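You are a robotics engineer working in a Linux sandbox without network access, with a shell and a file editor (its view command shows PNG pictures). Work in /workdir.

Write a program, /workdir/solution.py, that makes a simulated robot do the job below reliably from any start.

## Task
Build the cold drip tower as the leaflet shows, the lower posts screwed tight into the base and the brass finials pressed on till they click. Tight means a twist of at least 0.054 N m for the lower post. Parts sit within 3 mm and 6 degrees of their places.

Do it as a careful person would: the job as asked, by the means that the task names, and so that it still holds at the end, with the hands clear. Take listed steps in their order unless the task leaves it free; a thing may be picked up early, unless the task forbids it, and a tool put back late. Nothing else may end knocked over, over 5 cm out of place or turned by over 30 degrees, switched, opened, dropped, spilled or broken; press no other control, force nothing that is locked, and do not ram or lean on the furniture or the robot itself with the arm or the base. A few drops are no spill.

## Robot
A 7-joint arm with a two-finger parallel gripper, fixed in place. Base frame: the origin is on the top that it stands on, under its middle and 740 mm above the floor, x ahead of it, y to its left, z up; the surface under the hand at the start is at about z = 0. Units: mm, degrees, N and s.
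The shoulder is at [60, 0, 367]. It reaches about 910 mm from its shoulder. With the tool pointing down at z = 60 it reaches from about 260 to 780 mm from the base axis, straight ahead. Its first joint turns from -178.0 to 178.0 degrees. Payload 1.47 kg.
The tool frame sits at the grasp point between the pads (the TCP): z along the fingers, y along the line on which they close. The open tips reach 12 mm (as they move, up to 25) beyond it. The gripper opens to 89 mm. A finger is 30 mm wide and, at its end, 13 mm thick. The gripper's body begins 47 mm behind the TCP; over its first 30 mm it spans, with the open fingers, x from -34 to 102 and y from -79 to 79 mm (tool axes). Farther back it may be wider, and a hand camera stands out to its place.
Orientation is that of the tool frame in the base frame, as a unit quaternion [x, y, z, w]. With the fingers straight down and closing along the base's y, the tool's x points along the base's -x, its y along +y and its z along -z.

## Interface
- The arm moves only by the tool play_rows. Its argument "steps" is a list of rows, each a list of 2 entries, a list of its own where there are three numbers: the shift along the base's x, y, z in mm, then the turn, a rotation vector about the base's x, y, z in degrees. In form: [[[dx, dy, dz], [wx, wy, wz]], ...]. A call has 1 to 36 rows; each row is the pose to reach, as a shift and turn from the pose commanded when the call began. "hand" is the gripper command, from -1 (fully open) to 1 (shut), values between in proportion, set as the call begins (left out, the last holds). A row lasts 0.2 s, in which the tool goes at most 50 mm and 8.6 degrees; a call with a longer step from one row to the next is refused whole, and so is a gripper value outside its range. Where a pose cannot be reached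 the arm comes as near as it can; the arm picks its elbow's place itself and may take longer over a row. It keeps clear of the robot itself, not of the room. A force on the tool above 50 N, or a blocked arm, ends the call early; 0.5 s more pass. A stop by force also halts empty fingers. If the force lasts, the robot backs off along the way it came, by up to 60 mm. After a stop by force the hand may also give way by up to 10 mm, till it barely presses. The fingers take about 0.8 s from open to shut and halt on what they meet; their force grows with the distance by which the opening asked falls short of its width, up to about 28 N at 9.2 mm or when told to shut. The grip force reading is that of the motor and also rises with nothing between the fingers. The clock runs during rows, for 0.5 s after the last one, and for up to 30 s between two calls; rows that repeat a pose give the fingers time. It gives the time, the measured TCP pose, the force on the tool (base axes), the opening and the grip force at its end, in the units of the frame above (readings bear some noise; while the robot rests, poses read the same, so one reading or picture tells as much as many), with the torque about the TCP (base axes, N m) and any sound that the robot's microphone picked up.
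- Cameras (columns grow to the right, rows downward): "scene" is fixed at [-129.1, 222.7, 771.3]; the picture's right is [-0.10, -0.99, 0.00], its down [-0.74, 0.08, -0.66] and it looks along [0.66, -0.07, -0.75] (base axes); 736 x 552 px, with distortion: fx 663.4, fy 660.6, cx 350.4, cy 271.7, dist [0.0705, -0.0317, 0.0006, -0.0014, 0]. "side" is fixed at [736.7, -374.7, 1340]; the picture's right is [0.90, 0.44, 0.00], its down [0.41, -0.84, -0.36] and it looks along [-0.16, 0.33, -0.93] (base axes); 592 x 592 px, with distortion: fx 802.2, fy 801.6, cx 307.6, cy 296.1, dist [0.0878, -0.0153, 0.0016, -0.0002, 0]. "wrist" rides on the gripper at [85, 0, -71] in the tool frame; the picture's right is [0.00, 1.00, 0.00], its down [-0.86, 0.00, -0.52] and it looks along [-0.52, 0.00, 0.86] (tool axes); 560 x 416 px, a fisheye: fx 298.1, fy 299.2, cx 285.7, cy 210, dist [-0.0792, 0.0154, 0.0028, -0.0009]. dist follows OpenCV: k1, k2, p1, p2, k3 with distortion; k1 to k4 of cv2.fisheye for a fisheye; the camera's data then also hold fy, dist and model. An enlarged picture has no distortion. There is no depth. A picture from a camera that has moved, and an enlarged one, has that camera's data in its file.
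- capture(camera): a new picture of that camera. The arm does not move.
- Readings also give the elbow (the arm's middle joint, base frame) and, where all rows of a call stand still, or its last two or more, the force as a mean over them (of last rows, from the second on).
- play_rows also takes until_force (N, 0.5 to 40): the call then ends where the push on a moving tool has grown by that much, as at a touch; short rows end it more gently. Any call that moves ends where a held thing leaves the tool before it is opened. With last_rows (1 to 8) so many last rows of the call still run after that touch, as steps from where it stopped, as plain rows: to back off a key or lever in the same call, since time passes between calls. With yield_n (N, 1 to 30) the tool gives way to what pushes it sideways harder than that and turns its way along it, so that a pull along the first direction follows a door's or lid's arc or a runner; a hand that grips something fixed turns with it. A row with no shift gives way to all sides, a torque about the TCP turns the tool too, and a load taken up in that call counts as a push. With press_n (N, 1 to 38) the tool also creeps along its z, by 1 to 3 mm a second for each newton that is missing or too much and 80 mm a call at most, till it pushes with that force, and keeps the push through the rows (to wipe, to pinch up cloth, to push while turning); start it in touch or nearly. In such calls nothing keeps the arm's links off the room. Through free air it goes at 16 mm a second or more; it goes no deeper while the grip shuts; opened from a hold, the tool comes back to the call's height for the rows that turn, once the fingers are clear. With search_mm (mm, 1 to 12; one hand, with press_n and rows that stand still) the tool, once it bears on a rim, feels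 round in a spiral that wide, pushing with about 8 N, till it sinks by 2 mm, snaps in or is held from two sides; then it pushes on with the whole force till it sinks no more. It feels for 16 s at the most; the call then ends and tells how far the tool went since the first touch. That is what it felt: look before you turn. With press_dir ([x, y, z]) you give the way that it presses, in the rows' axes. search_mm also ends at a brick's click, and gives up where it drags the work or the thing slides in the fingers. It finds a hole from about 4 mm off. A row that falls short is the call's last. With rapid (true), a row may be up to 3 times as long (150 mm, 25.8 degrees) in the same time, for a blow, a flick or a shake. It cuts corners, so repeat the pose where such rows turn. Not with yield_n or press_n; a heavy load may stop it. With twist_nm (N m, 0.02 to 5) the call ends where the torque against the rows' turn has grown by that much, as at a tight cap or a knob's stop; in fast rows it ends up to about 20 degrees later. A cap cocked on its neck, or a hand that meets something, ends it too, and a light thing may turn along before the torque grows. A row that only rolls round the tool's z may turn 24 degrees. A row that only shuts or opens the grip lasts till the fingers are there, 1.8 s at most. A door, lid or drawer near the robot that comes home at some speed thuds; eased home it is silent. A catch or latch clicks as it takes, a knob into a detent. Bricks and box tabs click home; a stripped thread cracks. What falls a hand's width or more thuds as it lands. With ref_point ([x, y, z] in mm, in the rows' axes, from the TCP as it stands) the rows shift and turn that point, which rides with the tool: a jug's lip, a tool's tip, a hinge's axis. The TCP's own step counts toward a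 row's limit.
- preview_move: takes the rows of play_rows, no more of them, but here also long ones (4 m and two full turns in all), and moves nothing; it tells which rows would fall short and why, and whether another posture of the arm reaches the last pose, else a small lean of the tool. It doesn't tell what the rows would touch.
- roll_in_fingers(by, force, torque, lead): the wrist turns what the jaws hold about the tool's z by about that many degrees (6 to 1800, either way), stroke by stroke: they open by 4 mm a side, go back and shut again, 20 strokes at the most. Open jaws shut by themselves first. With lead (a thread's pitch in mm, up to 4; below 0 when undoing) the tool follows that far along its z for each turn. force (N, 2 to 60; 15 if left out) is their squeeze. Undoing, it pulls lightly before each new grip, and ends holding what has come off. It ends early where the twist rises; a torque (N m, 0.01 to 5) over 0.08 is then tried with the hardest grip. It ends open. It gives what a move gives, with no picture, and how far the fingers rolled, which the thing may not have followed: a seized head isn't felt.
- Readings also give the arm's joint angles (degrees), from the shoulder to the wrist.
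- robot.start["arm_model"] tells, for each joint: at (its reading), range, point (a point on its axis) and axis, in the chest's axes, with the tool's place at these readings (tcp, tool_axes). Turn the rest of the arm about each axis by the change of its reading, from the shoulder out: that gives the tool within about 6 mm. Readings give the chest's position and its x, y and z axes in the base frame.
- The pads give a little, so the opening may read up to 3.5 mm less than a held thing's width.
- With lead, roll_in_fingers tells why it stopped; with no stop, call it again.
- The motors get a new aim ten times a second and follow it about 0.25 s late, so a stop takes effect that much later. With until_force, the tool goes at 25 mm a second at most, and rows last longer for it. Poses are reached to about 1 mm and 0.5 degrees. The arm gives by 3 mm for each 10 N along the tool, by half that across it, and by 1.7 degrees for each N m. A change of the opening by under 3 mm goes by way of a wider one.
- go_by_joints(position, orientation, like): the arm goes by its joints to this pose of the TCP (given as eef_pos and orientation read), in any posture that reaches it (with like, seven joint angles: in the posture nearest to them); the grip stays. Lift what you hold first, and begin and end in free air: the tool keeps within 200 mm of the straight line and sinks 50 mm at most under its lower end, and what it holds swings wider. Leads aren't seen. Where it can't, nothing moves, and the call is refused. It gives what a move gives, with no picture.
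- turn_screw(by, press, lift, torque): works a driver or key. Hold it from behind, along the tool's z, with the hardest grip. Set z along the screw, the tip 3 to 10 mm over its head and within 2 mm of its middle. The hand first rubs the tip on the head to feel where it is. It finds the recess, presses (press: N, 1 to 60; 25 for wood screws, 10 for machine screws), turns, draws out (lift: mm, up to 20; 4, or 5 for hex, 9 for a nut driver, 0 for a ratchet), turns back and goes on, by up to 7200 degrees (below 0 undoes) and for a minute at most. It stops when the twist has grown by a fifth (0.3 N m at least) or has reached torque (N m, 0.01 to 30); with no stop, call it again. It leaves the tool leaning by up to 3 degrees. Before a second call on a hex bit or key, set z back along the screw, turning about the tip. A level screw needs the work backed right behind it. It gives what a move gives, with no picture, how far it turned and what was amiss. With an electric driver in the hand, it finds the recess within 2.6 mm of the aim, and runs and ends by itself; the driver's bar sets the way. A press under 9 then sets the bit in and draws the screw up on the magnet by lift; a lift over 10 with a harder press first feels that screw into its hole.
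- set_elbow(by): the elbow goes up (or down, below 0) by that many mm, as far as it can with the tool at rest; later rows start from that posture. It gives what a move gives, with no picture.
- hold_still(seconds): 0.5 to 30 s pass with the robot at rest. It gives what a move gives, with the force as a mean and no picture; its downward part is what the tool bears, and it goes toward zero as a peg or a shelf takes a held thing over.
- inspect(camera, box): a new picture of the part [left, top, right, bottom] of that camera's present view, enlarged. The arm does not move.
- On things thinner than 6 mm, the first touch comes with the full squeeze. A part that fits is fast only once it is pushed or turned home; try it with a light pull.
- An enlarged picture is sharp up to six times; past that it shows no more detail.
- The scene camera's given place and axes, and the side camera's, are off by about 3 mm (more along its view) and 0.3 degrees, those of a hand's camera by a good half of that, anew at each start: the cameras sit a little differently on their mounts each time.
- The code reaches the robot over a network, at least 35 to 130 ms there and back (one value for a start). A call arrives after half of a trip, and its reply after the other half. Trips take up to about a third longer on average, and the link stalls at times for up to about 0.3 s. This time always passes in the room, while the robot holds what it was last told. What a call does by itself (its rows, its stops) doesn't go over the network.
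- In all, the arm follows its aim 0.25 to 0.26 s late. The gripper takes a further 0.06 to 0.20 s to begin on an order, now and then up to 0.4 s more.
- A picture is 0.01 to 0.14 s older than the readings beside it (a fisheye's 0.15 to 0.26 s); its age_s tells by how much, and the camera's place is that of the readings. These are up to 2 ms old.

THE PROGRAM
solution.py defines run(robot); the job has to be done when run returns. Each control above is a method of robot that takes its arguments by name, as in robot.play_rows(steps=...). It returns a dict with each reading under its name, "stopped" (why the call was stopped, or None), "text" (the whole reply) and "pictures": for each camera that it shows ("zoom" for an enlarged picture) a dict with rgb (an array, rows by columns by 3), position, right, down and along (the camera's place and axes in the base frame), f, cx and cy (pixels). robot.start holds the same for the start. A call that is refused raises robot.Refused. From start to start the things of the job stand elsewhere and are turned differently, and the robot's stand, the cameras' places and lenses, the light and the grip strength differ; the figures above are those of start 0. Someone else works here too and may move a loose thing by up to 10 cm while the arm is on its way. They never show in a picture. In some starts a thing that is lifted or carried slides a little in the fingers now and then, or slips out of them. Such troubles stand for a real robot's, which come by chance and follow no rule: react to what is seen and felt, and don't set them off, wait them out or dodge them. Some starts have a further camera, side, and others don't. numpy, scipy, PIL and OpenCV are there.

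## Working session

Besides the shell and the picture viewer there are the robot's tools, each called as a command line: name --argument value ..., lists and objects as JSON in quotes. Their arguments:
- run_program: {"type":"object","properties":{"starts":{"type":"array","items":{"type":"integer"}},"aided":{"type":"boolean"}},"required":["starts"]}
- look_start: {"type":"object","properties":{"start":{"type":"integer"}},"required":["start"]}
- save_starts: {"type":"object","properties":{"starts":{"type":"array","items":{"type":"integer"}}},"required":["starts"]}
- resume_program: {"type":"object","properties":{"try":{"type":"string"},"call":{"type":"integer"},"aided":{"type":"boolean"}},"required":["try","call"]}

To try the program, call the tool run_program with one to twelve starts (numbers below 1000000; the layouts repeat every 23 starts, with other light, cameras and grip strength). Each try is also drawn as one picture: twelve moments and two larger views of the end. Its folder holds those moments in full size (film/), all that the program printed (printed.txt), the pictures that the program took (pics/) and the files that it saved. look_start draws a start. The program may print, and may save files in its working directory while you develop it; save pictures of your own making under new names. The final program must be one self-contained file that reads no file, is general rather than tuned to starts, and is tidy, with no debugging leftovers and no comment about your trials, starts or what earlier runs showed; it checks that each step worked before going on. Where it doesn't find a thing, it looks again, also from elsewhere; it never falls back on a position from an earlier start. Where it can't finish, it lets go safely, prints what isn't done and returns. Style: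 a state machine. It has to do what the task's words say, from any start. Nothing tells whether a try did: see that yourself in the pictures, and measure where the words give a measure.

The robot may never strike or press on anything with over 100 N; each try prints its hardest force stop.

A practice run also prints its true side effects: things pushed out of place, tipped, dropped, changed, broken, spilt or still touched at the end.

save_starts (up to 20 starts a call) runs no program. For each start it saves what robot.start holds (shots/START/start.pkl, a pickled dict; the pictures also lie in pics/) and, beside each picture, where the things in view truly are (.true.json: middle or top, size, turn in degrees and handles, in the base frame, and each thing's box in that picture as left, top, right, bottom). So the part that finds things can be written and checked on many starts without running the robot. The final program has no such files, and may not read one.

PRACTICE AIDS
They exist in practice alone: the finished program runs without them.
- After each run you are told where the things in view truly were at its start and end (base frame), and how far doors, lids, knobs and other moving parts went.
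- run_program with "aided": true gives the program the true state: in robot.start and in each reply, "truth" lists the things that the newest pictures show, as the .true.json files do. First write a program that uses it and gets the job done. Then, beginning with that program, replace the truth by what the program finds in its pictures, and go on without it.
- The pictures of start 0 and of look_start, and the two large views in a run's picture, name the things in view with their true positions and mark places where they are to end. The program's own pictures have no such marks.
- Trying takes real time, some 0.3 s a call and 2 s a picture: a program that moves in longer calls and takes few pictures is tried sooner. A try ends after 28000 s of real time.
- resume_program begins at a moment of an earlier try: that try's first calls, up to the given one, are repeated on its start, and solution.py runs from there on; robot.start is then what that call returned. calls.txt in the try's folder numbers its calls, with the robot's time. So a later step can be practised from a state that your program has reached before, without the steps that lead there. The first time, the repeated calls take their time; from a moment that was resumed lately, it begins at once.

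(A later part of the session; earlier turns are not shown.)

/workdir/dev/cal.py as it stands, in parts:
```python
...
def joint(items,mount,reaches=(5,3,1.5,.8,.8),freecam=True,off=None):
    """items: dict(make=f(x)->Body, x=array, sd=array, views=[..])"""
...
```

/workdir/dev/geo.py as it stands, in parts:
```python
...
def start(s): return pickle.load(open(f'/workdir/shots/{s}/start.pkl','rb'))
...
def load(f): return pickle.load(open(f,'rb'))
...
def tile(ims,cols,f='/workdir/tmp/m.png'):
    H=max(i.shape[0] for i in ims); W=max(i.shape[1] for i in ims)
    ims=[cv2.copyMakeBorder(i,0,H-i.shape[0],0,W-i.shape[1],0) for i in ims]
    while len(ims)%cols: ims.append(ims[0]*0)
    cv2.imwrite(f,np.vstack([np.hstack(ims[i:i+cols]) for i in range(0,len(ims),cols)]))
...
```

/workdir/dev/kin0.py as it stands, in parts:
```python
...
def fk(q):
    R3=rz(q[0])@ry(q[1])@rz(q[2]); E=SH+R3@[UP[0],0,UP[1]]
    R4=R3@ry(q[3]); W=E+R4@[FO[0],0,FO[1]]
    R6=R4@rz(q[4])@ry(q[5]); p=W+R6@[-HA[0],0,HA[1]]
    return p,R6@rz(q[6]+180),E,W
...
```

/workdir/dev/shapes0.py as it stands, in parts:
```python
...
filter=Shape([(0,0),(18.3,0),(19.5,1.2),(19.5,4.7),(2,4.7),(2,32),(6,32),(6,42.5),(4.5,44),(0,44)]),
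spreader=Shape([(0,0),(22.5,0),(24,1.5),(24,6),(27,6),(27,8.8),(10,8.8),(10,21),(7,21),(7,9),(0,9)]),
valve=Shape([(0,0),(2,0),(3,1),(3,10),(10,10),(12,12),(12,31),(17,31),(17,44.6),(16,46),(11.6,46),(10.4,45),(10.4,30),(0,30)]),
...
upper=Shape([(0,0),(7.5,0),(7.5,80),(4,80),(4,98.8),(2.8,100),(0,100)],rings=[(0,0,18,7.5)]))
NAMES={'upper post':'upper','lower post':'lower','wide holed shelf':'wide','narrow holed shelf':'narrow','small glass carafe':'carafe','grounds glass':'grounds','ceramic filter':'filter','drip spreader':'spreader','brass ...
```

View /workdir/tmp/m.png

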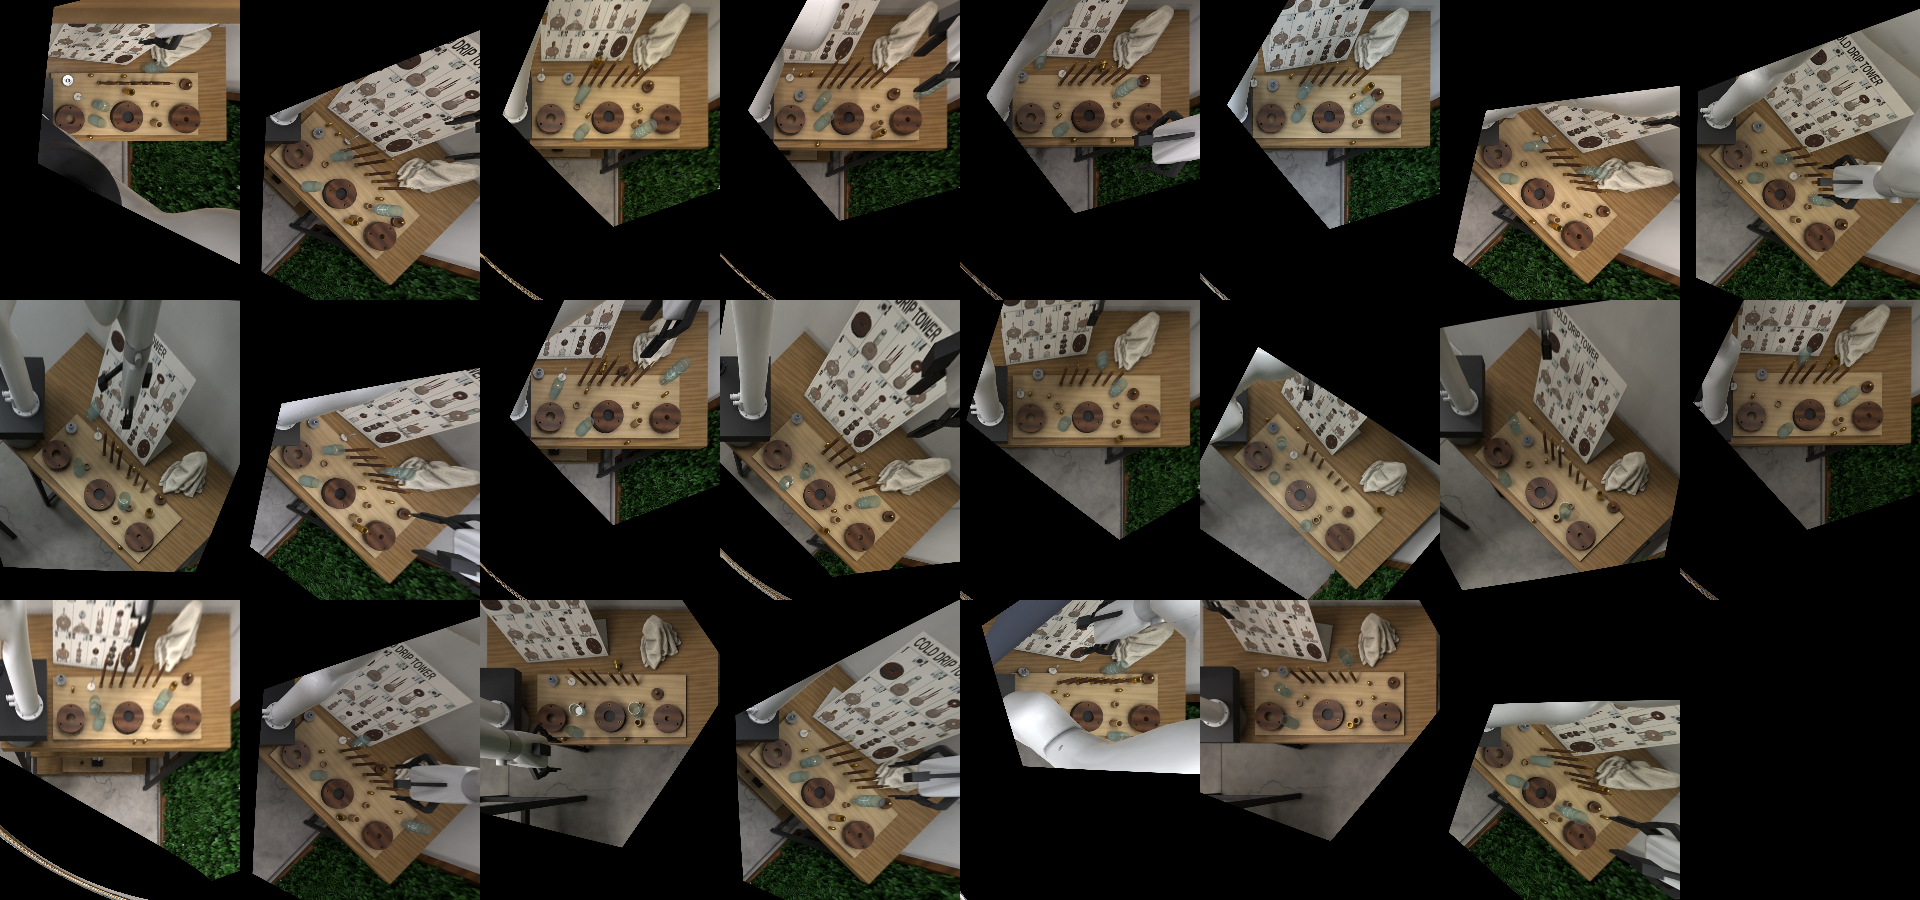

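```bash
cd /workdir; cat > src/1_geometry.py <<'E'
"""Builds the cold drip tower of the leaflet.

The file has four sections: geometry, vision, planning and the state machine that does the job.
Lengths are in mm and angles in degrees. A pose is a 4 x 4 matrix in the robot's base frame.
"""
import heapq
import itertools
from collections import Counter, namedtuple
from functools import cached_property

import cv2
import numpy as np
from numpy.linalg import inv, norm
from scipy import ndimage
from scipy.spatial.transform import Rotation

# ------------------------------------------------------------------------------------------------
# Geometry
# ------------------------------------------------------------------------------------------------

X, Y, Z = np.eye(3)


def unit(vectors):
    vectors = np.asarray(vectors, float)
    return vectors / (norm(vectors, axis=-1, keepdims=True) + 1e-12)


def shift(offset):
    offset = np.asarray(offset, float)
    pose = np.tile(np.eye(4), offset.shape[:-1] + (1, 1))
    pose[..., :3, 3] = offset
    return pose


def turn(axis, degrees):
    angle = np.radians(degrees)[..., None, None]
    cross = np.cross(np.eye(3), unit(axis))
    pose = shift(np.zeros(angle.shape[:-2] + (3,)))
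    pose[..., :3, :3] += np.sin(angle) * cross + (1 - np.cos(angle)) * cross @ cross
    return pose


def frame(origin, axis, across=Y):
    """The pose at origin whose z is axis and whose y is as near to across as may be."""
    pose, z = shift(origin), unit(axis)
    x = unit(np.cross(across, z))
    pose[:3, :3] = np.column_stack([x, np.cross(z, x), z])
    return pose


def transform(pose, points):
    return np.asarray(points, float) @ np.swapaxes(pose[..., :3, :3], -1, -2) + (
        pose[:3, 3] if pose.ndim == 2 else pose[..., None, :3, 3])


def twist(start, goal):
    """The shift and the rotation vector that lead from one pose to another."""
    rotation = cv2.Rodrigues(goal[:3, :3] @ start[:3, :3].T)[0].ravel()
    return np.r_[goal[:3, 3] - start[:3, 3], np.degrees(rotation)]


def twisted(pose, change):
    result = shift(pose[:3, 3] + change[:3])
    result[:3, :3] = cv2.Rodrigues(np.radians(change[3:]))[0] @ pose[:3, :3]
    return result


def angle_between(a, b):
    return np.degrees(np.arccos(np.clip(np.sum(unit(a) * unit(b), -1), -1, 1)))


def circle(count):
    angles = np.linspace(0, 2 * np.pi, count, endpoint=False)
    return np.column_stack([np.cos(angles), np.sin(angles), np.zeros(count)])


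def lattice(*axes):
    return np.stack(np.meshgrid(*axes, indexing="ij"), -1).astype(float)


BRASS, WALNUT, GLASS, PALE = range(4)
NEAR = 40.0  # clearances beyond this are not told apart


class Shape:
    """A thing that is round about its z axis, given by its outline of (radius, height) corners.

    brass lists the spans of height that are of brass. rings lists further circles that show on
    it, as (x, y, height, radius). grip is the span of height at which the fingers may hold it.
    """

    def __init__(self, name, material, outline, brass=(), rings=(), grip=None):
        self.name, self.material, self.rings, self.grip = name, material, rings, grip
        self.outline = np.array(outline, float)
        self.sides = np.diff(self.outline, axis=0)
        self.normals = unit(self.sides[:, ::-1] * [1, -1])
        self.radius, self.height = self.outline.max(0)
        self.size = np.hypot(self.radius, self.height / 2)
        self.holes = np.array([ring[:3] for ring in rings if ring[0] or ring[1]])
        self.bands = [(i, BRASS if any(a <= low < b for a, b in brass) else material)
                      for i, low in enumerate(self.outline[:-1, 1]) if self.sides[i, 1] > 0]
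        self.materials = sorted({material for _, material in self.bands})

    @cached_property
    def distances(self):
        """The signed distance to the outline, by half millimetres of radius and height."""
        grid = lattice(np.arange(0, self.radius + NEAR, 0.5), np.arange(-NEAR, self.height + NEAR, 0.5))
        distance, inside = np.full(grid.shape[:2], np.inf), np.zeros(grid.shape[:2], bool)
        for corner, side in zip(self.outline, self.sides):
            offset = grid - corner
            along = np.clip(offset @ side / (side @ side), 0, 1)
            distance = np.minimum(distance, norm(offset - along[..., None] * side, axis=-1))
            if side[1]:
                level = (offset[..., 1] + 1e-3) / side[1]
                inside ^= (level >= 0) & (level < 1) & (offset[..., 0] < level * side[0])
        return np.where(inside, -distance, distance)

    @cached_property
    def skin(self):
        """Points all over the outside, as balls of no radius."""
        points = []
        for i, _ in self.bands:
            count = 2 + int(norm(self.sides[i]) / 12)
            for radius, height in np.linspace(self.outline[i], self.outline[i + 1], count):
                points.append(circle(6 + int(radius / 2)) * radius + height * Z)
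        points = np.concatenate(points)
        points = points[np.unique(np.round(points / 2.5), axis=0, return_index=True)[1]]
        return np.c_[points, np.zeros(len(points))]

    def distance(self, points):
        cell = 2 * np.array([np.hypot(points[:, 0], points[:, 1]), points[:, 2] + NEAR])
        inner = np.clip(np.rint(cell), 0, np.array(self.distances.shape)[:, None] - 1).astype(int)
        return self.distances[inner[0], inner[1]] + np.abs(cell - inner).max(0) / 2

    def hides(self, points, eye):
        """Which of the points this shape hides from the eye."""
        ray = eye - points
        rise = np.where(np.abs(ray[:, 2:]) < 1e-4, 1e-4, ray[:, 2:])
        first, span = (self.outline[:-1, 1] - points[:, 2:]) / rise, self.sides[:, 1] / rise
        x, y = points[:, :1] + first * ray[:, :1], points[:, 1:2] + first * ray[:, 1:2]
        dx, dy = span * ray[:, :1], span * ray[:, 1:2]
        r, dr = self.outline[:-1, 0], self.sides[:, 0]
        a, b, c = dx * dx + dy * dy - dr * dr + 1e-12, x * dx + y * dy - r * dr, x * x + y * y - r * r
        square = b * b - a * c
        roots = (-b + np.multiply.outer([1, -1], np.sqrt(np.maximum(square, 0)))) / a
        way = first + roots * span
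        return ((square > 0) & (roots >= 0) & (roots <= 1) & (way > 0) & (way < 1)).any((0, 2))

    def contour(self, eye, gap):
        """Points, gap apart, on the edges that the eye sees, and the edges' directions there."""
        reach, bearing = np.hypot(eye[0], eye[1]) + 1e-9, np.arctan2(eye[1], eye[0])
        found = []
        for (r, h), before, after in zip(self.outline[1:-1], self.normals, self.normals[1:]):
            out = circle(max(10, int(2 * np.pi * r / gap)))
            if before @ after > 0.8:
                sight = np.column_stack([out @ eye - r, np.full(len(out), eye[2] - h)])
                out = out[(sight @ before) * (sight @ after) < 0]
            normal = unit(before + after)
            found.append((out * r + h * Z, np.cross(Z, out), out * normal[0] + normal[1] * Z))
        for (r, h), (dr, dh), (nr, nh) in zip(self.outline, self.sides, self.normals):
            if dh == 0 or (dh < 0 and self.material != GLASS):
                continue
            cosine = (nr * r - nh * (eye[2] - h)) / (nr * reach)
            count = max(1, int(np.hypot(dr, dh) / gap))
            share = (np.arange(count)[:, None] + 0.5) / count
            for side in (1, -1) if abs(cosine) < 1 else ():
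                angle = bearing + side * np.arccos(cosine)
                out = np.tile([np.cos(angle), np.sin(angle), 0], (count, 1))
                found.append(((r + share * dr) * out + (h + share * dh) * Z,
                              unit(dr * out + dh * Z), nr * out + nh * Z))
        for x, y, h, r in self.rings:
            out = circle(max(10, int(2 * np.pi * r / gap)))
            found.append((out * r + [x, y, h], np.cross(Z, out), 0 * out + Z if x or y else out))
        points, directions, normals = map(np.concatenate, zip(*found))
        if self.material == GLASS:
            return points, directions
        seen = ~self.hides(points + 0.12 * normals, eye)
        return points[seen], directions[seen]


class Block:
    """A box with rounded corners, about the origin."""

    def __init__(self, half, rounding=0.0):
        self.half, self.rounding = np.array(half, float), rounding
        self.height, self.size = 0.0, norm(half) + rounding

    def distance(self, points):
        beyond = np.abs(points) - self.half
        return norm(np.maximum(beyond, 0), axis=1) + np.minimum(beyond.max(1), 0) - self.rounding


class Body:
    """A shape at a pose, with the views in which it was seen there."""

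    def __init__(self, shape, pose, views=()):
        self.shape, self.pose, self.views = shape, pose, list(views)

    @property
    def axis(self):
        return self.pose[:3, 2]

    @property
    def centre(self):
        return self.pose[:3, 3] + self.axis * self.shape.height / 2

    def local(self, points):
        return (points - self.pose[:3, 3]) @ self.pose[:3, :3]


def posed(shape, centre, axis):
    """A body with that centre and axis, and with its y axis level."""
    across = np.cross(Z, axis)
    origin = centre - unit(axis) * shape.height / 2
    return Body(shape, frame(origin, axis, across if norm(across) > 1e-6 else Y))


def clearance(balls, bodies):
    """The least gap between each set of balls (x, y, z, radius) and the bodies."""
    flat = balls.reshape(-1, 4)
    points, radii = flat[:, :3], flat[:, 3]
    gaps = np.full(len(flat), NEAR)
    squares = np.einsum("ij,ij->i", points, points)
    for body in bodies:
        centre = body.centre
        apart = squares - 2 * (points @ centre) + centre @ centre
        near = np.flatnonzero(apart < (radii + body.shape.size + NEAR) ** 2)
        if len(near):
            distance = body.shape.distance(body.local(points[near]))
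            gaps[near] = np.minimum(gaps[near], distance - radii[near])
    return gaps.reshape(balls.shape[:-1]).min(-1)


def carried(poses, balls):
    """The balls (x, y, z, radius) as they lie when their frame is at each of the poses."""
    centres = transform(poses, balls[:, :3])
    return np.concatenate([centres, np.broadcast_to(balls[:, 3:], centres.shape[:-1] + (1,))], -1)


# The kit's parts.

CORNERS = 58 * circle(12)[[3, 7, 11]]  # where the posts stand, from the tower's axis


def corner_rings(height, radius):
    return [(x, y, height, radius) for x, y, _ in CORNERS]


BASE = Shape("base", WALNUT, [(0, 0), (75.7, 0), (75.7, 20), (29, 20), (29, 11), (0, 11)],
             rings=corner_rings(20, 4.3) + corner_rings(20, 6.3) + [(0, 0, 11.3, 75.7)])
CARAFE = Shape("carafe", GLASS, [
    (0, 0), (26, 0), (28, 2), (28, 44), (21, 58), (21, 62), (23, 68), (21, 68), (19, 62), (19, 58),
    (26, 44), (26, 4), (0, 4)], grip=(10, 44))
LOWER = Shape("lower post", WALNUT, [
    (0, 0), (4, 0), (4, 11), (7.5, 11), (7.5, 99), (4, 99), (4, 121.7), (2.7, 123), (0, 123)],
    brass=[(0, 11), (99, 123)], grip=(45, 99))
WIDE = Shape("wide shelf", WALNUT, [(23.8, 0), (71, 0), (71, 8), (23.8, 8), (23.8, 0)],
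             rings=corner_rings(8, 4.75))
GROUNDS = Shape("grounds glass", GLASS, [
    (2, 0), (5, 0), (5, 6), (21.5, 6), (23, 7.5), (23, 30), (27, 30), (27, 63.3), (24.6, 63.3),
    (24.6, 34), (20.6, 34), (20.6, 9.5), (2, 9.5), (2, 0)], grip=(32, 63))
FILTER = Shape("filter", PALE, [
    (0, 0), (18.3, 0), (19.5, 1.2), (19.5, 4.7), (2, 4.7), (2, 32), (6, 32), (6, 42.5), (4.5, 44),
    (0, 44)], grip=(32, 43))
SPREADER = Shape("spreader", PALE, [
    (0, 0), (22.5, 0), (24, 1.5), (24, 6), (27, 6), (27, 8.8), (10, 8.8), (10, 21), (7, 21), (7, 9),
    (0, 9)], grip=(10, 21))
UPPER = Shape("upper post", WALNUT, [
    (0, 0), (7.5, 0), (7.5, 18), (7.5, 80), (4, 80), (4, 98.8), (2.8, 100), (0, 100)],
    brass=[(0, 18), (80, 100)], rings=[(0, 0, 18, 7.5)], grip=(30, 80))
NARROW = Shape("narrow shelf", WALNUT, [(12.7, 0), (71, 0), (71, 8), (12.7, 8), (12.7, 0)],
               rings=corner_rings(8, 4.75))
FINIAL = Shape("finial", BRASS, [
    (0, 0), (7.85, 0), (7.85, 10.2), (8.7, 12.8), (9, 15.1), (8.45, 18.1), (6.9, 20.8), (4.5, 22.8),
    (1.55, 23.85), (0, 24)], grip=(5, 19))
VALVE = Shape("valve", BRASS, [
    (0, 0), (2, 0), (3, 1), (3, 10), (10, 10), (12, 12), (12, 31), (17, 31), (17, 44.6), (16, 46),
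    (11.6, 46), (10.4, 45), (10.4, 30), (0, 30)], grip=(32, 45))
WATER = Shape("water glass", GLASS, [
    (7, 0), (10, 0), (10, 16), (29, 34), (29, 86), (26.7, 86), (26.7, 35), (7, 17), (7, 0)],
    rings=[(0, 0, height, 29) for height in (46, 60, 74)], grip=(36, 86))
LID = Shape("lid", WALNUT, [
    (0, 0), (24.7, 0), (26.2, 1.5), (26.2, 7.5), (29, 7.5), (29, 12), (27.5, 13.5), (8, 13.5),
    (8, 27.2), (6.2, 29), (0, 29)], brass=[(13.5, 29)], grip=(15, 28))

# The leaflet's steps. A part's foot ends at offset from the foot of the part that it sits on: that
# of an earlier step, or the base (None). It goes in by entry on its way there.
Step = namedtuple("Step", "shape support offset entry")
STEPS = [
    Step(CARAFE, None, 11 * Z, 9),
    *[Step(LOWER, None, corner + 9 * Z, 11) for corner in CORNERS],
    Step(WIDE, None, 108 * Z, 24),
    Step(GROUNDS, 4, -22 * Z, 30),
    Step(FILTER, 5, 9.5 * Z, 54),
    Step(SPREADER, 5, 57.3 * Z, 6),
    *[Step(UPPER, 1 + i, 107 * Z, 16) for i in range(3)],
    Step(NARROW, None, 196 * Z, 20),
    *[Step(FINIAL, 8 + i, 88 * Z, 12) for i in range(3)],
    Step(VALVE, 11, -23 * Z, 31),
    Step(WATER, 15, 30 * Z, 16),
    Step(LID, 16, 78.5 * Z, 7.5),
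]

# The kit's board and the room about it, from the foot of the base: x along the board, y to the wall.

BOARD = np.array([[-377, -96, -12], [382, 219, 0]])
TABLE = np.array([[-650, -133, -52], [540, 564, -12]])
WALL = np.array([[-900, 564, -52], [900, 700, 900]])
WALL_SHELF = np.array([[-600, 224, 653], [540, 564, 690]])
SHELF_OFFSETS = [(-290, -10), (290, -10)]
HOLDERS = [(-150, 62, 17, 12, 8), (150, 62, 15.5, 10.5, 15), (145, -32.5, 17.5, 12.6, 31),
           *[(x, 172, 9, 5, 13) for x in (-135, -85, -35)]]  # x, y, outer and inner radius, height
WORK_SPACE = np.array([[-400, -140, -10], [440, 330, 110]])
LEAFLET_WIDTH, LEAFLET_HEIGHT, LEAFLET_LEAN = 415, 315, 33


def box(pose, corners):
    low, high = np.array(corners, float)
    return Body(Block((high - low) / 2), pose @ shift((high + low) / 2))


def holder(pose, x, y, outer, inner, height):
    outline = [(inner, 0), (outer, 0), (outer, height), (inner, height), (inner, 0)]
    return Body(Shape("holder", WALNUT, outline), pose @ shift([x, y, 0]))


# The robot.

SHOULDER = np.array([60.0, 0, 367])
UPPER_ARM, FOREARM, HAND = np.array([[52.5, 0, 293], [-77.5, 0, 342.5], [-76, 0, 246.8]])
JOINTS = [(SHOULDER, Z), (0 * Z, Y), (0 * Z, Z), (UPPER_ARM, Y), (FOREARM, Z), (0 * Z, Y), (HAND, Z)]
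JOINT_LOW = np.array([-170, -60, -170, 30, -170, -88, -170])
JOINT_HIGH = np.array([170, 112, 170, 175, 170, 170, 170])
ARM_BALLS = {
    2: [(-52, 0, 183, 52), (17, 45, 233, 48), (52, 45, 293, 50), (52, 0, 293, 52)],
    3: [(0, -60, 0, 50), (-40, -58, 50, 45), (-70, -20, 105, 45), (-77, 0, 160, 45),
        (-77, -65, 75, 14), (-77, 0, 85, 40)],
    4: [(0, 0, -150, 43), (0, -28, -105, 36), (0, -45, -55, 34), (0, -45, 0, 42)],
    5: [(0, 0, 0, 42), (0, 35, 0, 42), (-40, 30, -5, 42), (-76, 0, -5, 43), (-76, 0, 35, 43)]}
HAND_BALLS = [(0, 0, -172, 45), (0, 0, -135, 45), (0, -18, -105, 36), (0, 18, -105, 36),
              (0, -24, -76, 31), (0, 0, -76, 31), (0, 24, -76, 31), (92, 0, -83, 28),
              (62, 0, -108, 20), (-36, 0, -92, 28), (-36, 0, -120, 28)]
STAND = [box(np.eye(4), [(-133, -132, -40), (143, 209, 100)]),
         Body(Block((0, 0, 130), 68), shift([60, 0, 200])),
         Body(Block((0, 0, 450), 32), shift([-103, 163, 500]))]
FULL_OPENING = 88.9


def fingertip(opening):
    """How far the fingers reach beyond the TCP."""
    return np.sqrt(55 ** 2 - (opening / 2 - 8.985) ** 2) - 30.04


def finger_corners(opening, side):
    tip = fingertip(opening)
    return lattice([-15, 15], side * (opening / 2 + np.array([0, 13])), [tip, tip - 45]).reshape(-1, 3)


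def hand_balls(opening):
    """Balls that fill the gripper and its camera, in the tool frame."""
    half, tip = opening / 2, fingertip(opening)
    balls = [(x, half + 6.5, tip - back, 6.5) for x in (-8.5, 0, 8.5) for back in (6.5, 16, 26, 36)]
    balls += [(x, half + out, tip - back, 0) for x in (-15, 0, 15) for out in (0, 13) for back in (0, 12)
              if x or not back]
    balls += [(0, half + 11, tip - 47, 8), (0, half + 25, tip - 62, 9), (0, 0.7 * half + 46, tip - 76, 11),
              (0, 0.3 * half + 46, -82, 12)]
    return np.r_[balls, np.array(balls) * [1, -1, 1, 1], HAND_BALLS]


def link_poses(postures):
    """The poses of the seven links for each posture; the last is the tool's."""
    angles, pose, poses = np.asarray(postures, float) + [0, 0, 0, 0, 0, 0, 180], np.eye(4), []
    for i, (offset, axis) in enumerate(JOINTS):
        pose = pose @ shift(offset) @ turn(axis, angles[..., i])
        poses.append(pose)
    return poses


def arm_balls(postures):
    poses = link_poses(postures)
    return np.concatenate([carried(poses[i], np.array(balls, float)) for i, balls in ARM_BALLS.items()], -2)


def postures_for(tool):
    """Postures that reach the pose, one or two for each of many angles of the last joint."""
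    q7 = np.repeat(np.radians(np.arange(-165, 166, 5)), 2)
    branch = np.tile([1, -1], len(q7) // 2)
    along = tool[:3, 2]
    out = np.cos(q7)[:, None] * tool[:3, 0] - np.sin(q7)[:, None] * tool[:3, 1]
    wrist = tool[:3, 3] - HAND[2] * along + HAND[0] * out - SHOULDER
    span, line = norm(wrist, axis=1), unit(wrist)
    a, b = norm(UPPER_ARM), norm(FOREARM)
    skew_a, skew_b = np.arctan2(*UPPER_ARM[::2]), np.arctan2(*FOREARM[::2])
    ahead, aside = line @ along, np.sum(line * out, 1)
    with np.errstate(invalid="ignore"):
        q4 = np.arccos((span ** 2 - a * a - b * b) / (2 * a * b)) + skew_a - skew_b
        slant = np.arccos((span ** 2 + b * b - a * a) / (2 * span * b)) - skew_b
        q6 = np.arctan2(aside, ahead) + branch * np.arccos(np.cos(slant) / np.hypot(ahead, aside))
    q6 = (q6 + 2) % (2 * np.pi) - 2
    z4 = np.cos(q6)[:, None] * along + np.sin(q6)[:, None] * out
    y4 = np.cross(line, z4) / np.sin(slant)[:, None]
    x4, y6 = np.cross(y4, z4), np.cross(out, along)
    q5 = np.arctan2(-np.sum(y6 * x4, 1), np.sum(y6 * y4, 1))
    z3 = np.cos(q4)[:, None] * z4 - np.sin(q4)[:, None] * x4
    sign = np.where(np.sum(np.cross(Z, z3) * y4, 1) >= 0, 1, -1)
    q2 = sign * np.arccos(np.clip(z3[:, 2], -1, 1))
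    q1 = np.arctan2(sign * z3[:, 1], sign * z3[:, 0])
    y2 = np.column_stack([-np.sin(q1), np.cos(q1), 0 * q1])
    q3 = np.arctan2(-np.sum(y4 * np.cross(y2, z3), 1), np.sum(y4 * y2, 1))
    postures = np.degrees(np.column_stack([q1, q2, q3, q4, q5, q6, q7]))
    facing = np.abs(q1 - np.arctan2(wrist[:, 1], wrist[:, 0])) < np.pi / 2
    return postures[facing & in_range(postures, 4)]


def in_range(postures, spare=0):
    return np.all((postures > JOINT_LOW + spare) & (postures < JOINT_HIGH - spare), -1)


def follow(posture, poses):
    """The postures that the arm takes when rows lead it through the poses, or None if it cannot."""
    postures = []
    for goal in poses:
        for _ in range(6):
            links = np.array(link_poses(posture))
            error = twist(links[-1], goal)
            if norm(error) < 0.3:
                break
            axes = np.array([link[:3, :3] @ axis for link, (_, axis) in zip(links, JOINTS)])
            sweeps = np.radians(np.cross(axes, links[-1, :3, 3] - links[:, :3, 3]))
            posture = posture + np.linalg.lstsq(np.c_[sweeps, axes].T, error, rcond=None)[0]
        else:
            return None
        postures.append(posture)
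    return np.array(postures)


E
cat > dev/build.sh <<'E'
cd /workdir; cat src/[1-4]_*.py > dev/sol.py
E
sh dev/build.sh; cat > tmp/g1.py <<'E'
import sys,time; sys.path.insert(0,'dev')
from sol import *
import kin0
np.set_printoptions(precision=2,suppress=True)
q=np.array([20,30,10,100,20,40,-50.]); T=link_poses(q)[-1]; print(T,kin0.fk(q)[:2])
t=time.time(); Q=postures_for(T); print(len(Q),time.time()-t,np.abs(link_poses(Q)[-1]-T).max())
t=time.time(); B=arm_balls(Q); print(B.shape,time.time()-t)
t=time.time(); P=follow(q,[shift([0,0,10*i])@T for i in range(10)]); print(P[-1],time.time()-t)
print(fingertip(88.9),fingertip(0),kin0.__dict__.get('tip'),hand_balls(30).shape,[len(s.shape.skin) for s in STEPS])
print(VALVE.distance(np.array([[0,0,20.],[0,0,40],[30,0,40],[0,0,-100],[14,0,40]])))
E
python3 tmp/g1.py
```

```text
[[  0.43   0.9    0.03 587.02]
 [  0.83  -0.42   0.36 342.6 ]
 [  0.34  -0.13  -0.93 216.2 ]
 [  0.     0.     0.     1.  ]] (array([587.02, 342.6 , 216.2 ]), array([[ 0.43,  0.9 ,  0.03],
       [ 0.83, -0.42,  0.36],
       [ 0.34, -0.13, -0.93]]))
16 0.0017249584197998047 5.157033911018516e-09
(16, 19, 4) 0.0018401145935058594
[ 20.08  23.39   9.2   94.59  18.04  51.56 -45.72] 0.028716564178466797
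11.998479694203972 24.221125817660663 None (63, 4) [186, 125, 125, 125, 82, 159, 83, 124, 109, 109, 109, 82, 70, 70, 70, 110, 184, 152]
[-10.  10.  13. 100.  -3.]
```

```bash
cd /workdir; cat > src/2_vision.py <<'E'
# ------------------------------------------------------------------------------------------------
# Vision
# ------------------------------------------------------------------------------------------------


def ramp(values, low, high):
    return np.clip((values - low) / (high - low), 0, 1)


def sample(image, pixels):
    """The image's values at the pixels (rows of points), and zero outside it."""
    pixels = np.clip(pixels, -9, 9999).astype(np.float32)
    return cv2.remap(image, pixels[..., 0], pixels[..., 1], cv2.INTER_LINEAR)


def fill(image, pixels, value):
    hull = cv2.convexHull(np.rint(8 * np.clip(pixels, -9999, 9999)).astype(np.int32).reshape(-1, 2))
    cv2.fillConvexPoly(image, hull, value, cv2.LINE_8, 3)


def grown(mask, radius):
    return cv2.dilate(mask, cv2.getStructuringElement(cv2.MORPH_ELLIPSE, (2 * radius + 1,) * 2))


def silhouette(body, project, size):
    """An image of the body with 1 + its material in each pixel, and 0 round it."""
    shape, image = body.shape, np.zeros(size, np.uint8)
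    circles = shape.outline[:, :1, None] * circle(20) + shape.outline[:, 1:, None] * Z
    pixels, depths = project(transform(body.pose, circles))
    for i, material in sorted(shape.bands, key=lambda band: -depths[band[0]:band[0] + 2].mean()):
        fill(image, pixels[i:i + 2], 1 + material)
    if shape in (WIDE, NARROW):
        fill(image, (pixels[0] + pixels[-2]) / 2, 0)
    return image


class Lens:
    """What is learnt about a camera: how it sits on its mount, and the board's colour in it."""

    def __init__(self):
        self.mount, self.board_colour = np.eye(4), None


class View:
    """An enlarged picture, which has no distortion."""

    def __init__(self, picture, lens, tool=None, opening=None):
        self.image = cv2.GaussianBlur(picture["rgb"].astype(np.float32), (0, 0), 0.8)
        self.size = self.image.shape[:2]
        self.focal, self.middle = picture["f"], np.array([picture["cx"], picture["cy"]])
        self.lens, self.given = lens, shift(picture["position"])
        left, _, right = np.linalg.svd(np.column_stack([picture[k] for k in ("right", "down", "along")]))
        self.given[:3, :3] = left @ right
        fingers = np.zeros(self.size, np.uint8)
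        for side in (1, -1) if tool is not None else ():
            lever = [0, side * (opening / 2 + 36), fingertip(opening) - 60]
            corners = np.r_[finger_corners(opening, side), [lever + 9 * X, lever - 9 * X]]
            fill(fingers, self.project(transform(tool, corners))[0], 1)
        self.free = 1 - grown(fingers, int(self.focal / 100) + 1).astype(np.float32)

    @property
    def camera(self):
        return self.given @ self.lens.mount

    @property
    def eye(self):
        return self.camera[:3, 3]

    def project(self, points):
        """The pixels and the depths of the points."""
        camera = self.camera
        local = (points - camera[:3, 3]) @ camera[:3, :3]
        return self.focal * local[..., :2] / np.maximum(local[..., 2:], 1) + self.middle, local[..., 2]

    def at(self, image, points):
        return sample(image, self.project(points)[0])

    def pixel_size(self, point):
        return max(self.project(point)[1], 1) / self.focal

    def shows(self, body):
        """The share of the body that is in the picture and not behind the fingers."""
        return self.at(self.free, transform(body.pose, body.shape.skin[None, :, :3])).mean()

    def materials(self):
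        """How much each pixel looks like brass, walnut, glass, and steel or ceramic."""
        red, green, blue = cv2.split(np.log((self.image + 3) / (self.lens.board_colour + 3)).astype("f"))
        warm, yellow = red - green, green - blue
        brass = ramp(yellow - 0.9 * warm, 0.15, 0.27) * ramp(warm, -0.16, -0.08) * ramp(yellow, 0.05, 0.2)
        tinted = ramp(yellow - 1.8 * warm, 0.05, 0.13)
        glass = ramp(-warm, 0.04, 0.1) * tinted * (1 - brass) * ramp(green, -1.3, -0.9)
        pale = ramp(-warm, 0.05, 0.1) * (1 - tinted)
        walnut = ramp(-green, 0.2, 0.4) * ramp(1.5 * warm - yellow, 0.1, 0.2) * ramp(warm, -0.1, -0.04)
        return cv2.merge([brass, walnut, glass, pale]) * self.free[..., None]


E
sh dev/build.sh; cat > dev/data.py <<'E'
import sys,glob,pickle,time; sys.path.insert(0,'/workdir/dev')
from sol import *
from geo import load,tile,start
np.set_printoptions(precision=2,suppress=True,linewidth=170)
NAMES={'upper post':UPPER,'lower post':LOWER,'wide holed shelf':WIDE,'narrow holed shelf':NARROW,'small glass carafe':CARAFE,'grounds glass':GROUNDS,'ceramic filter':FILTER,'drip spreader':SPREADER,'brass drip valve':VALVE,'water glass':WATER,'walnut tower lid':LID,'brass finial':FINIAL,'drip tower base':BASE}
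def toolof(st):
    T=shift(st['eef_pos']); T[:3,:3]=Rotation.from_quat(st['orientation']).as_matrix(); return T
def viewof(d,lens): return View(d['pic'],lens,toolof(d['state']),d['state']['opening'])
OLD={int(r.split('start')[1]):r for r in glob.glob('/workdir/runs/009*')+glob.glob('/workdir/runs/010*')}
def old(s):
    D=[load(f'{OLD[s]}/sv{i}.pkl') for i in range(6)]; T={}
    for d in D:
        for t in d['truth']: T[(t['name'],round(t['centre'][0]/9),round(t['centre'][1]/9))]=t
    T=list(T.values()); a=[t for t in T if t['name']=='wide holed shelf'][0]['yaw']
    lens=Lens(); V=[viewof(d,lens) for d in D]; B=turn(Z,a)@shift([540,21,12])
    P=transform(B,lattice(np.arange(-370,380,10),np.arange(-90,215,10),[0])[:,:,0])
    lens.board_colour=np.median(np.concatenate([v.at(v.image,P)[v.at(v.free,P)>.99] for v in V]),0)
    return V,B,T
def colour(m): return np.clip(m@np.array([[0,200,255],[30,30,180],[200,200,0],[255,255,255.]]),0,255).astype(np.uint8)
def draw(v,bodies,k=1,col=(0,0,255)):
    im=cv2.resize(np.clip(v.image[...,::-1],0,255).astype(np.uint8),None,fx=k,fy=k,interpolation=cv2.INTER_CUBIC).copy()
    for b in bodies:
        if v.shows(b)==0: continue
        P,_=b.shape.contour(b.local(v.eye),4*v.pixel_size(b.centre)/k)
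        for u in (v.project(transform(b.pose,P))[0]+.5)*k-.5:
            if np.all(np.abs(u)<5000): cv2.circle(im,(int(round(u[0]*16)),int(round(u[1]*16))),10,col,-1,cv2.LINE_AA,4)
    return im
E
cat > tmp/v1.py <<'E'
import sys; sys.path.insert(0,'dev')
from data import *
ims=[]
for s,i in ((4,4),(2,5),(8,1),(20,3),(12,4),(6,5)):
    V,B,T=old(s); v=V[i]; ims+=[cv2.resize(x,(470,470),interpolation=cv2.INTER_AREA) for x in (draw(v,[]),colour(v.materials())+(60*(1-v.free))[...,None].astype(np.uint8))]
tile(ims,4)
E
python3 tmp/v1.py
```

```text
(no output)
```

View /workdir/tmp/m.png

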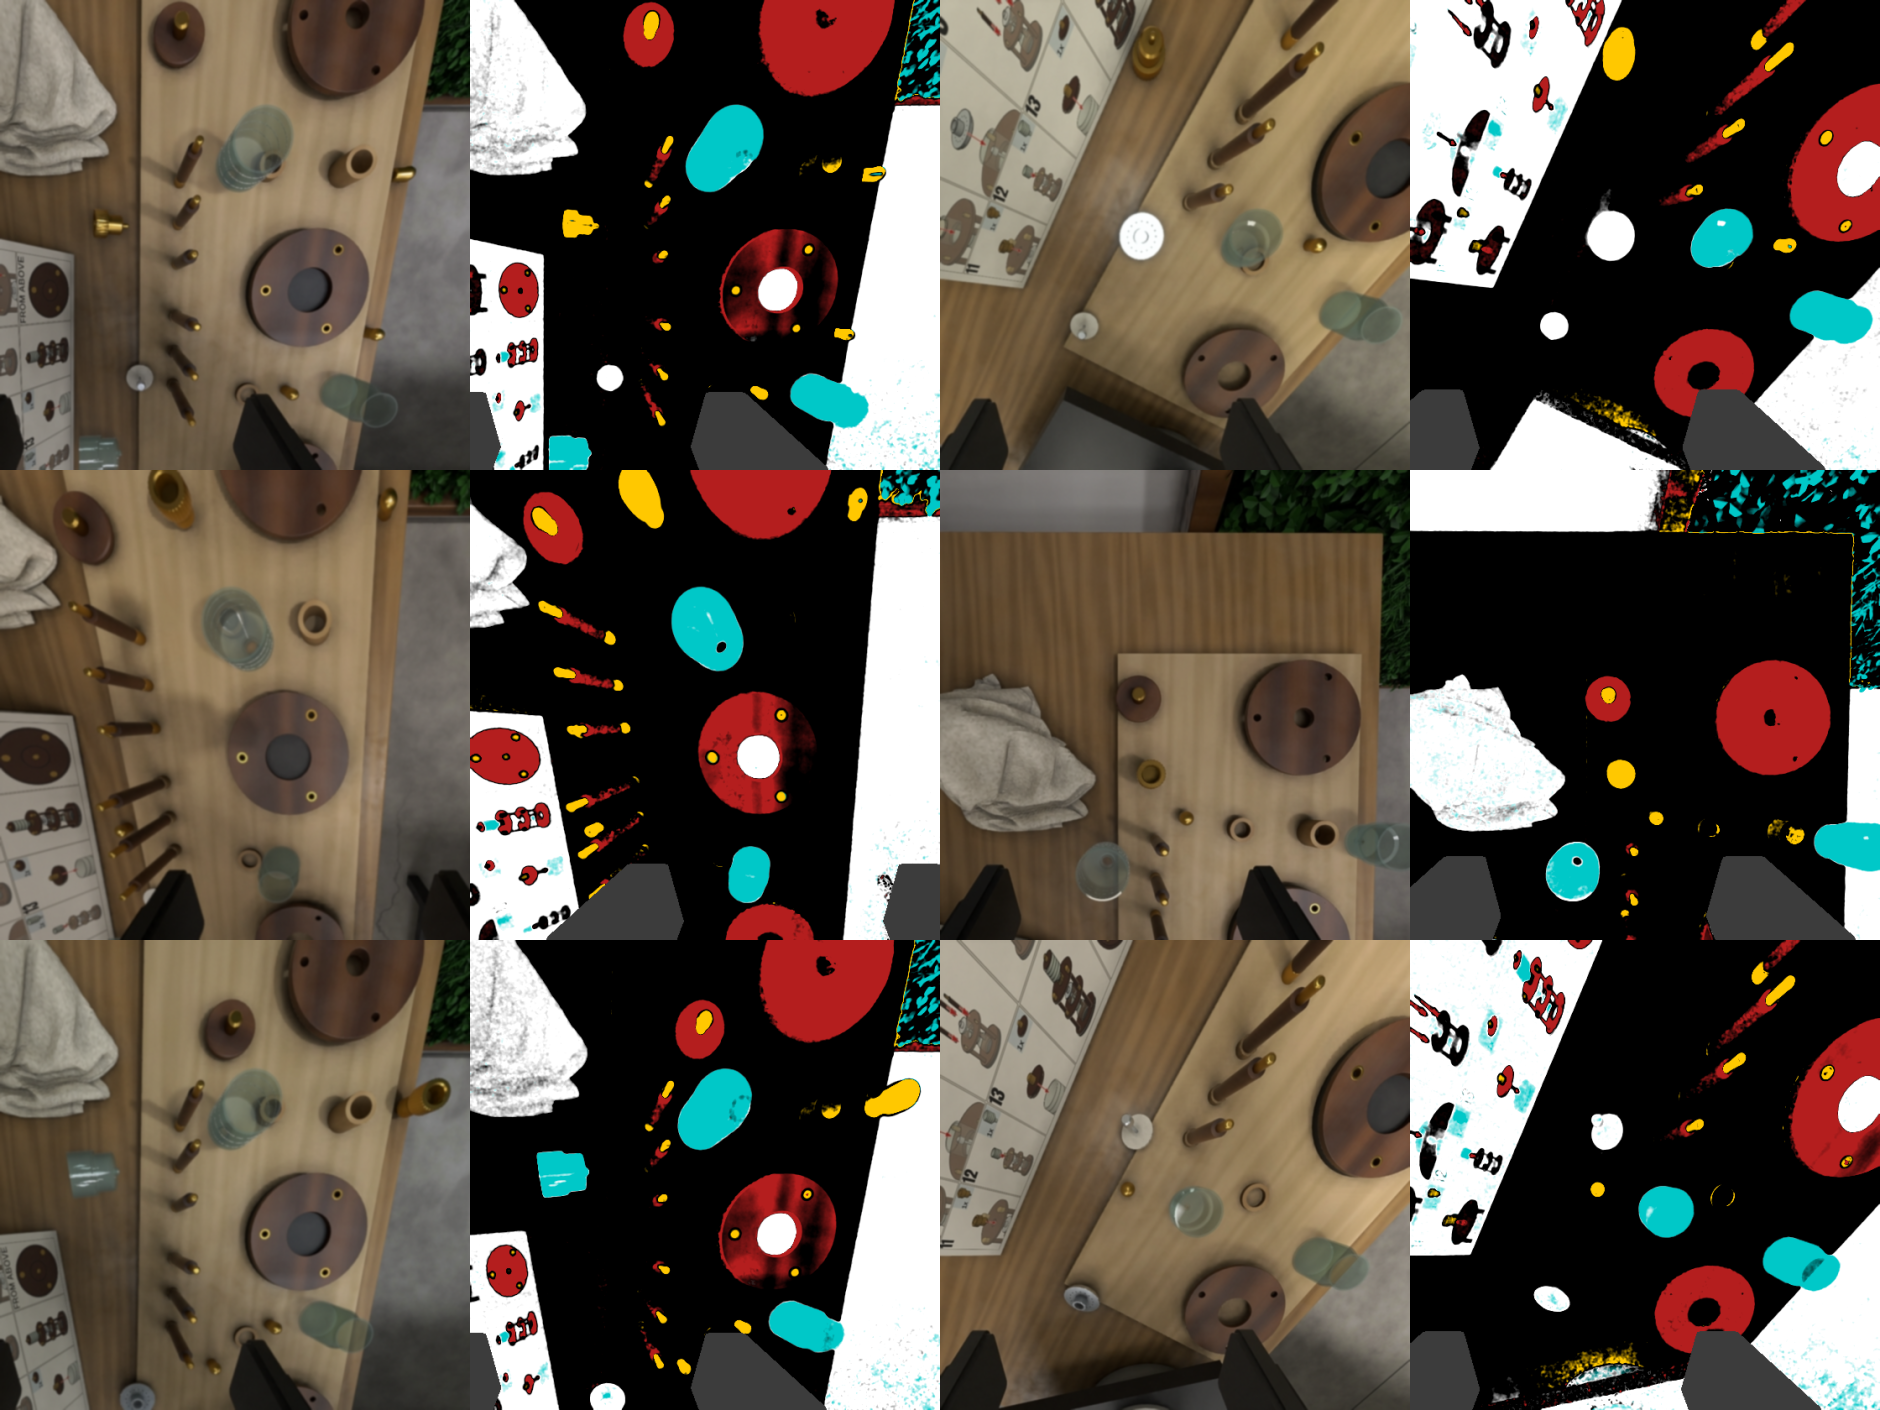

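```bash
cd /workdir; python3 - <<'E'
import re
s=open('src/2_vision.py').read()
a=s.index("        walnut = ramp(-green"); b=s.index("        return cv2.merge")
s=s[:a]+'''        coarse = cv2.resize(self.image[..., 1], None, fx=120 / self.focal, fy=120 / self.focal)
        around = cv2.resize(cv2.medianBlur(coarse.astype(np.uint8), 17), self.size[::-1]) + 3.0
        reddish = 1.5 * warm - yellow - 0.15 * green + 0.4 * np.log(around / (self.image[..., 1] + 3)).clip(0)
        walnut = ramp(reddish, 0.17, 0.27) * ramp(-green, 0.1, 0.3) * (1 - np.maximum(pale, brass + glass))
        walnut = walnut.astype("f")
'''+s[b:]
s=s.replace("pale = ramp(-warm, 0.05, 0.1) * (1 - tinted)","pale = ramp(-warm, 0.05, 0.1) * (1 - tinted) * ramp(yellow - 1.8 * warm, -0.16, -0.08)")
open('src/2_vision.py','w').write(s)
E
sh dev/build.sh; python3 tmp/v1.py; python3 -c "
import cv2; im=cv2.imread('tmp/m.png'); import numpy as np
cv2.imwrite('tmp/m.png',np.vstack([np.hstack([im[r*470:r*470+470,c*470:c*470+470] for r in range(3)]) for c in (1,3)]))"
```

```text
(no output)
```

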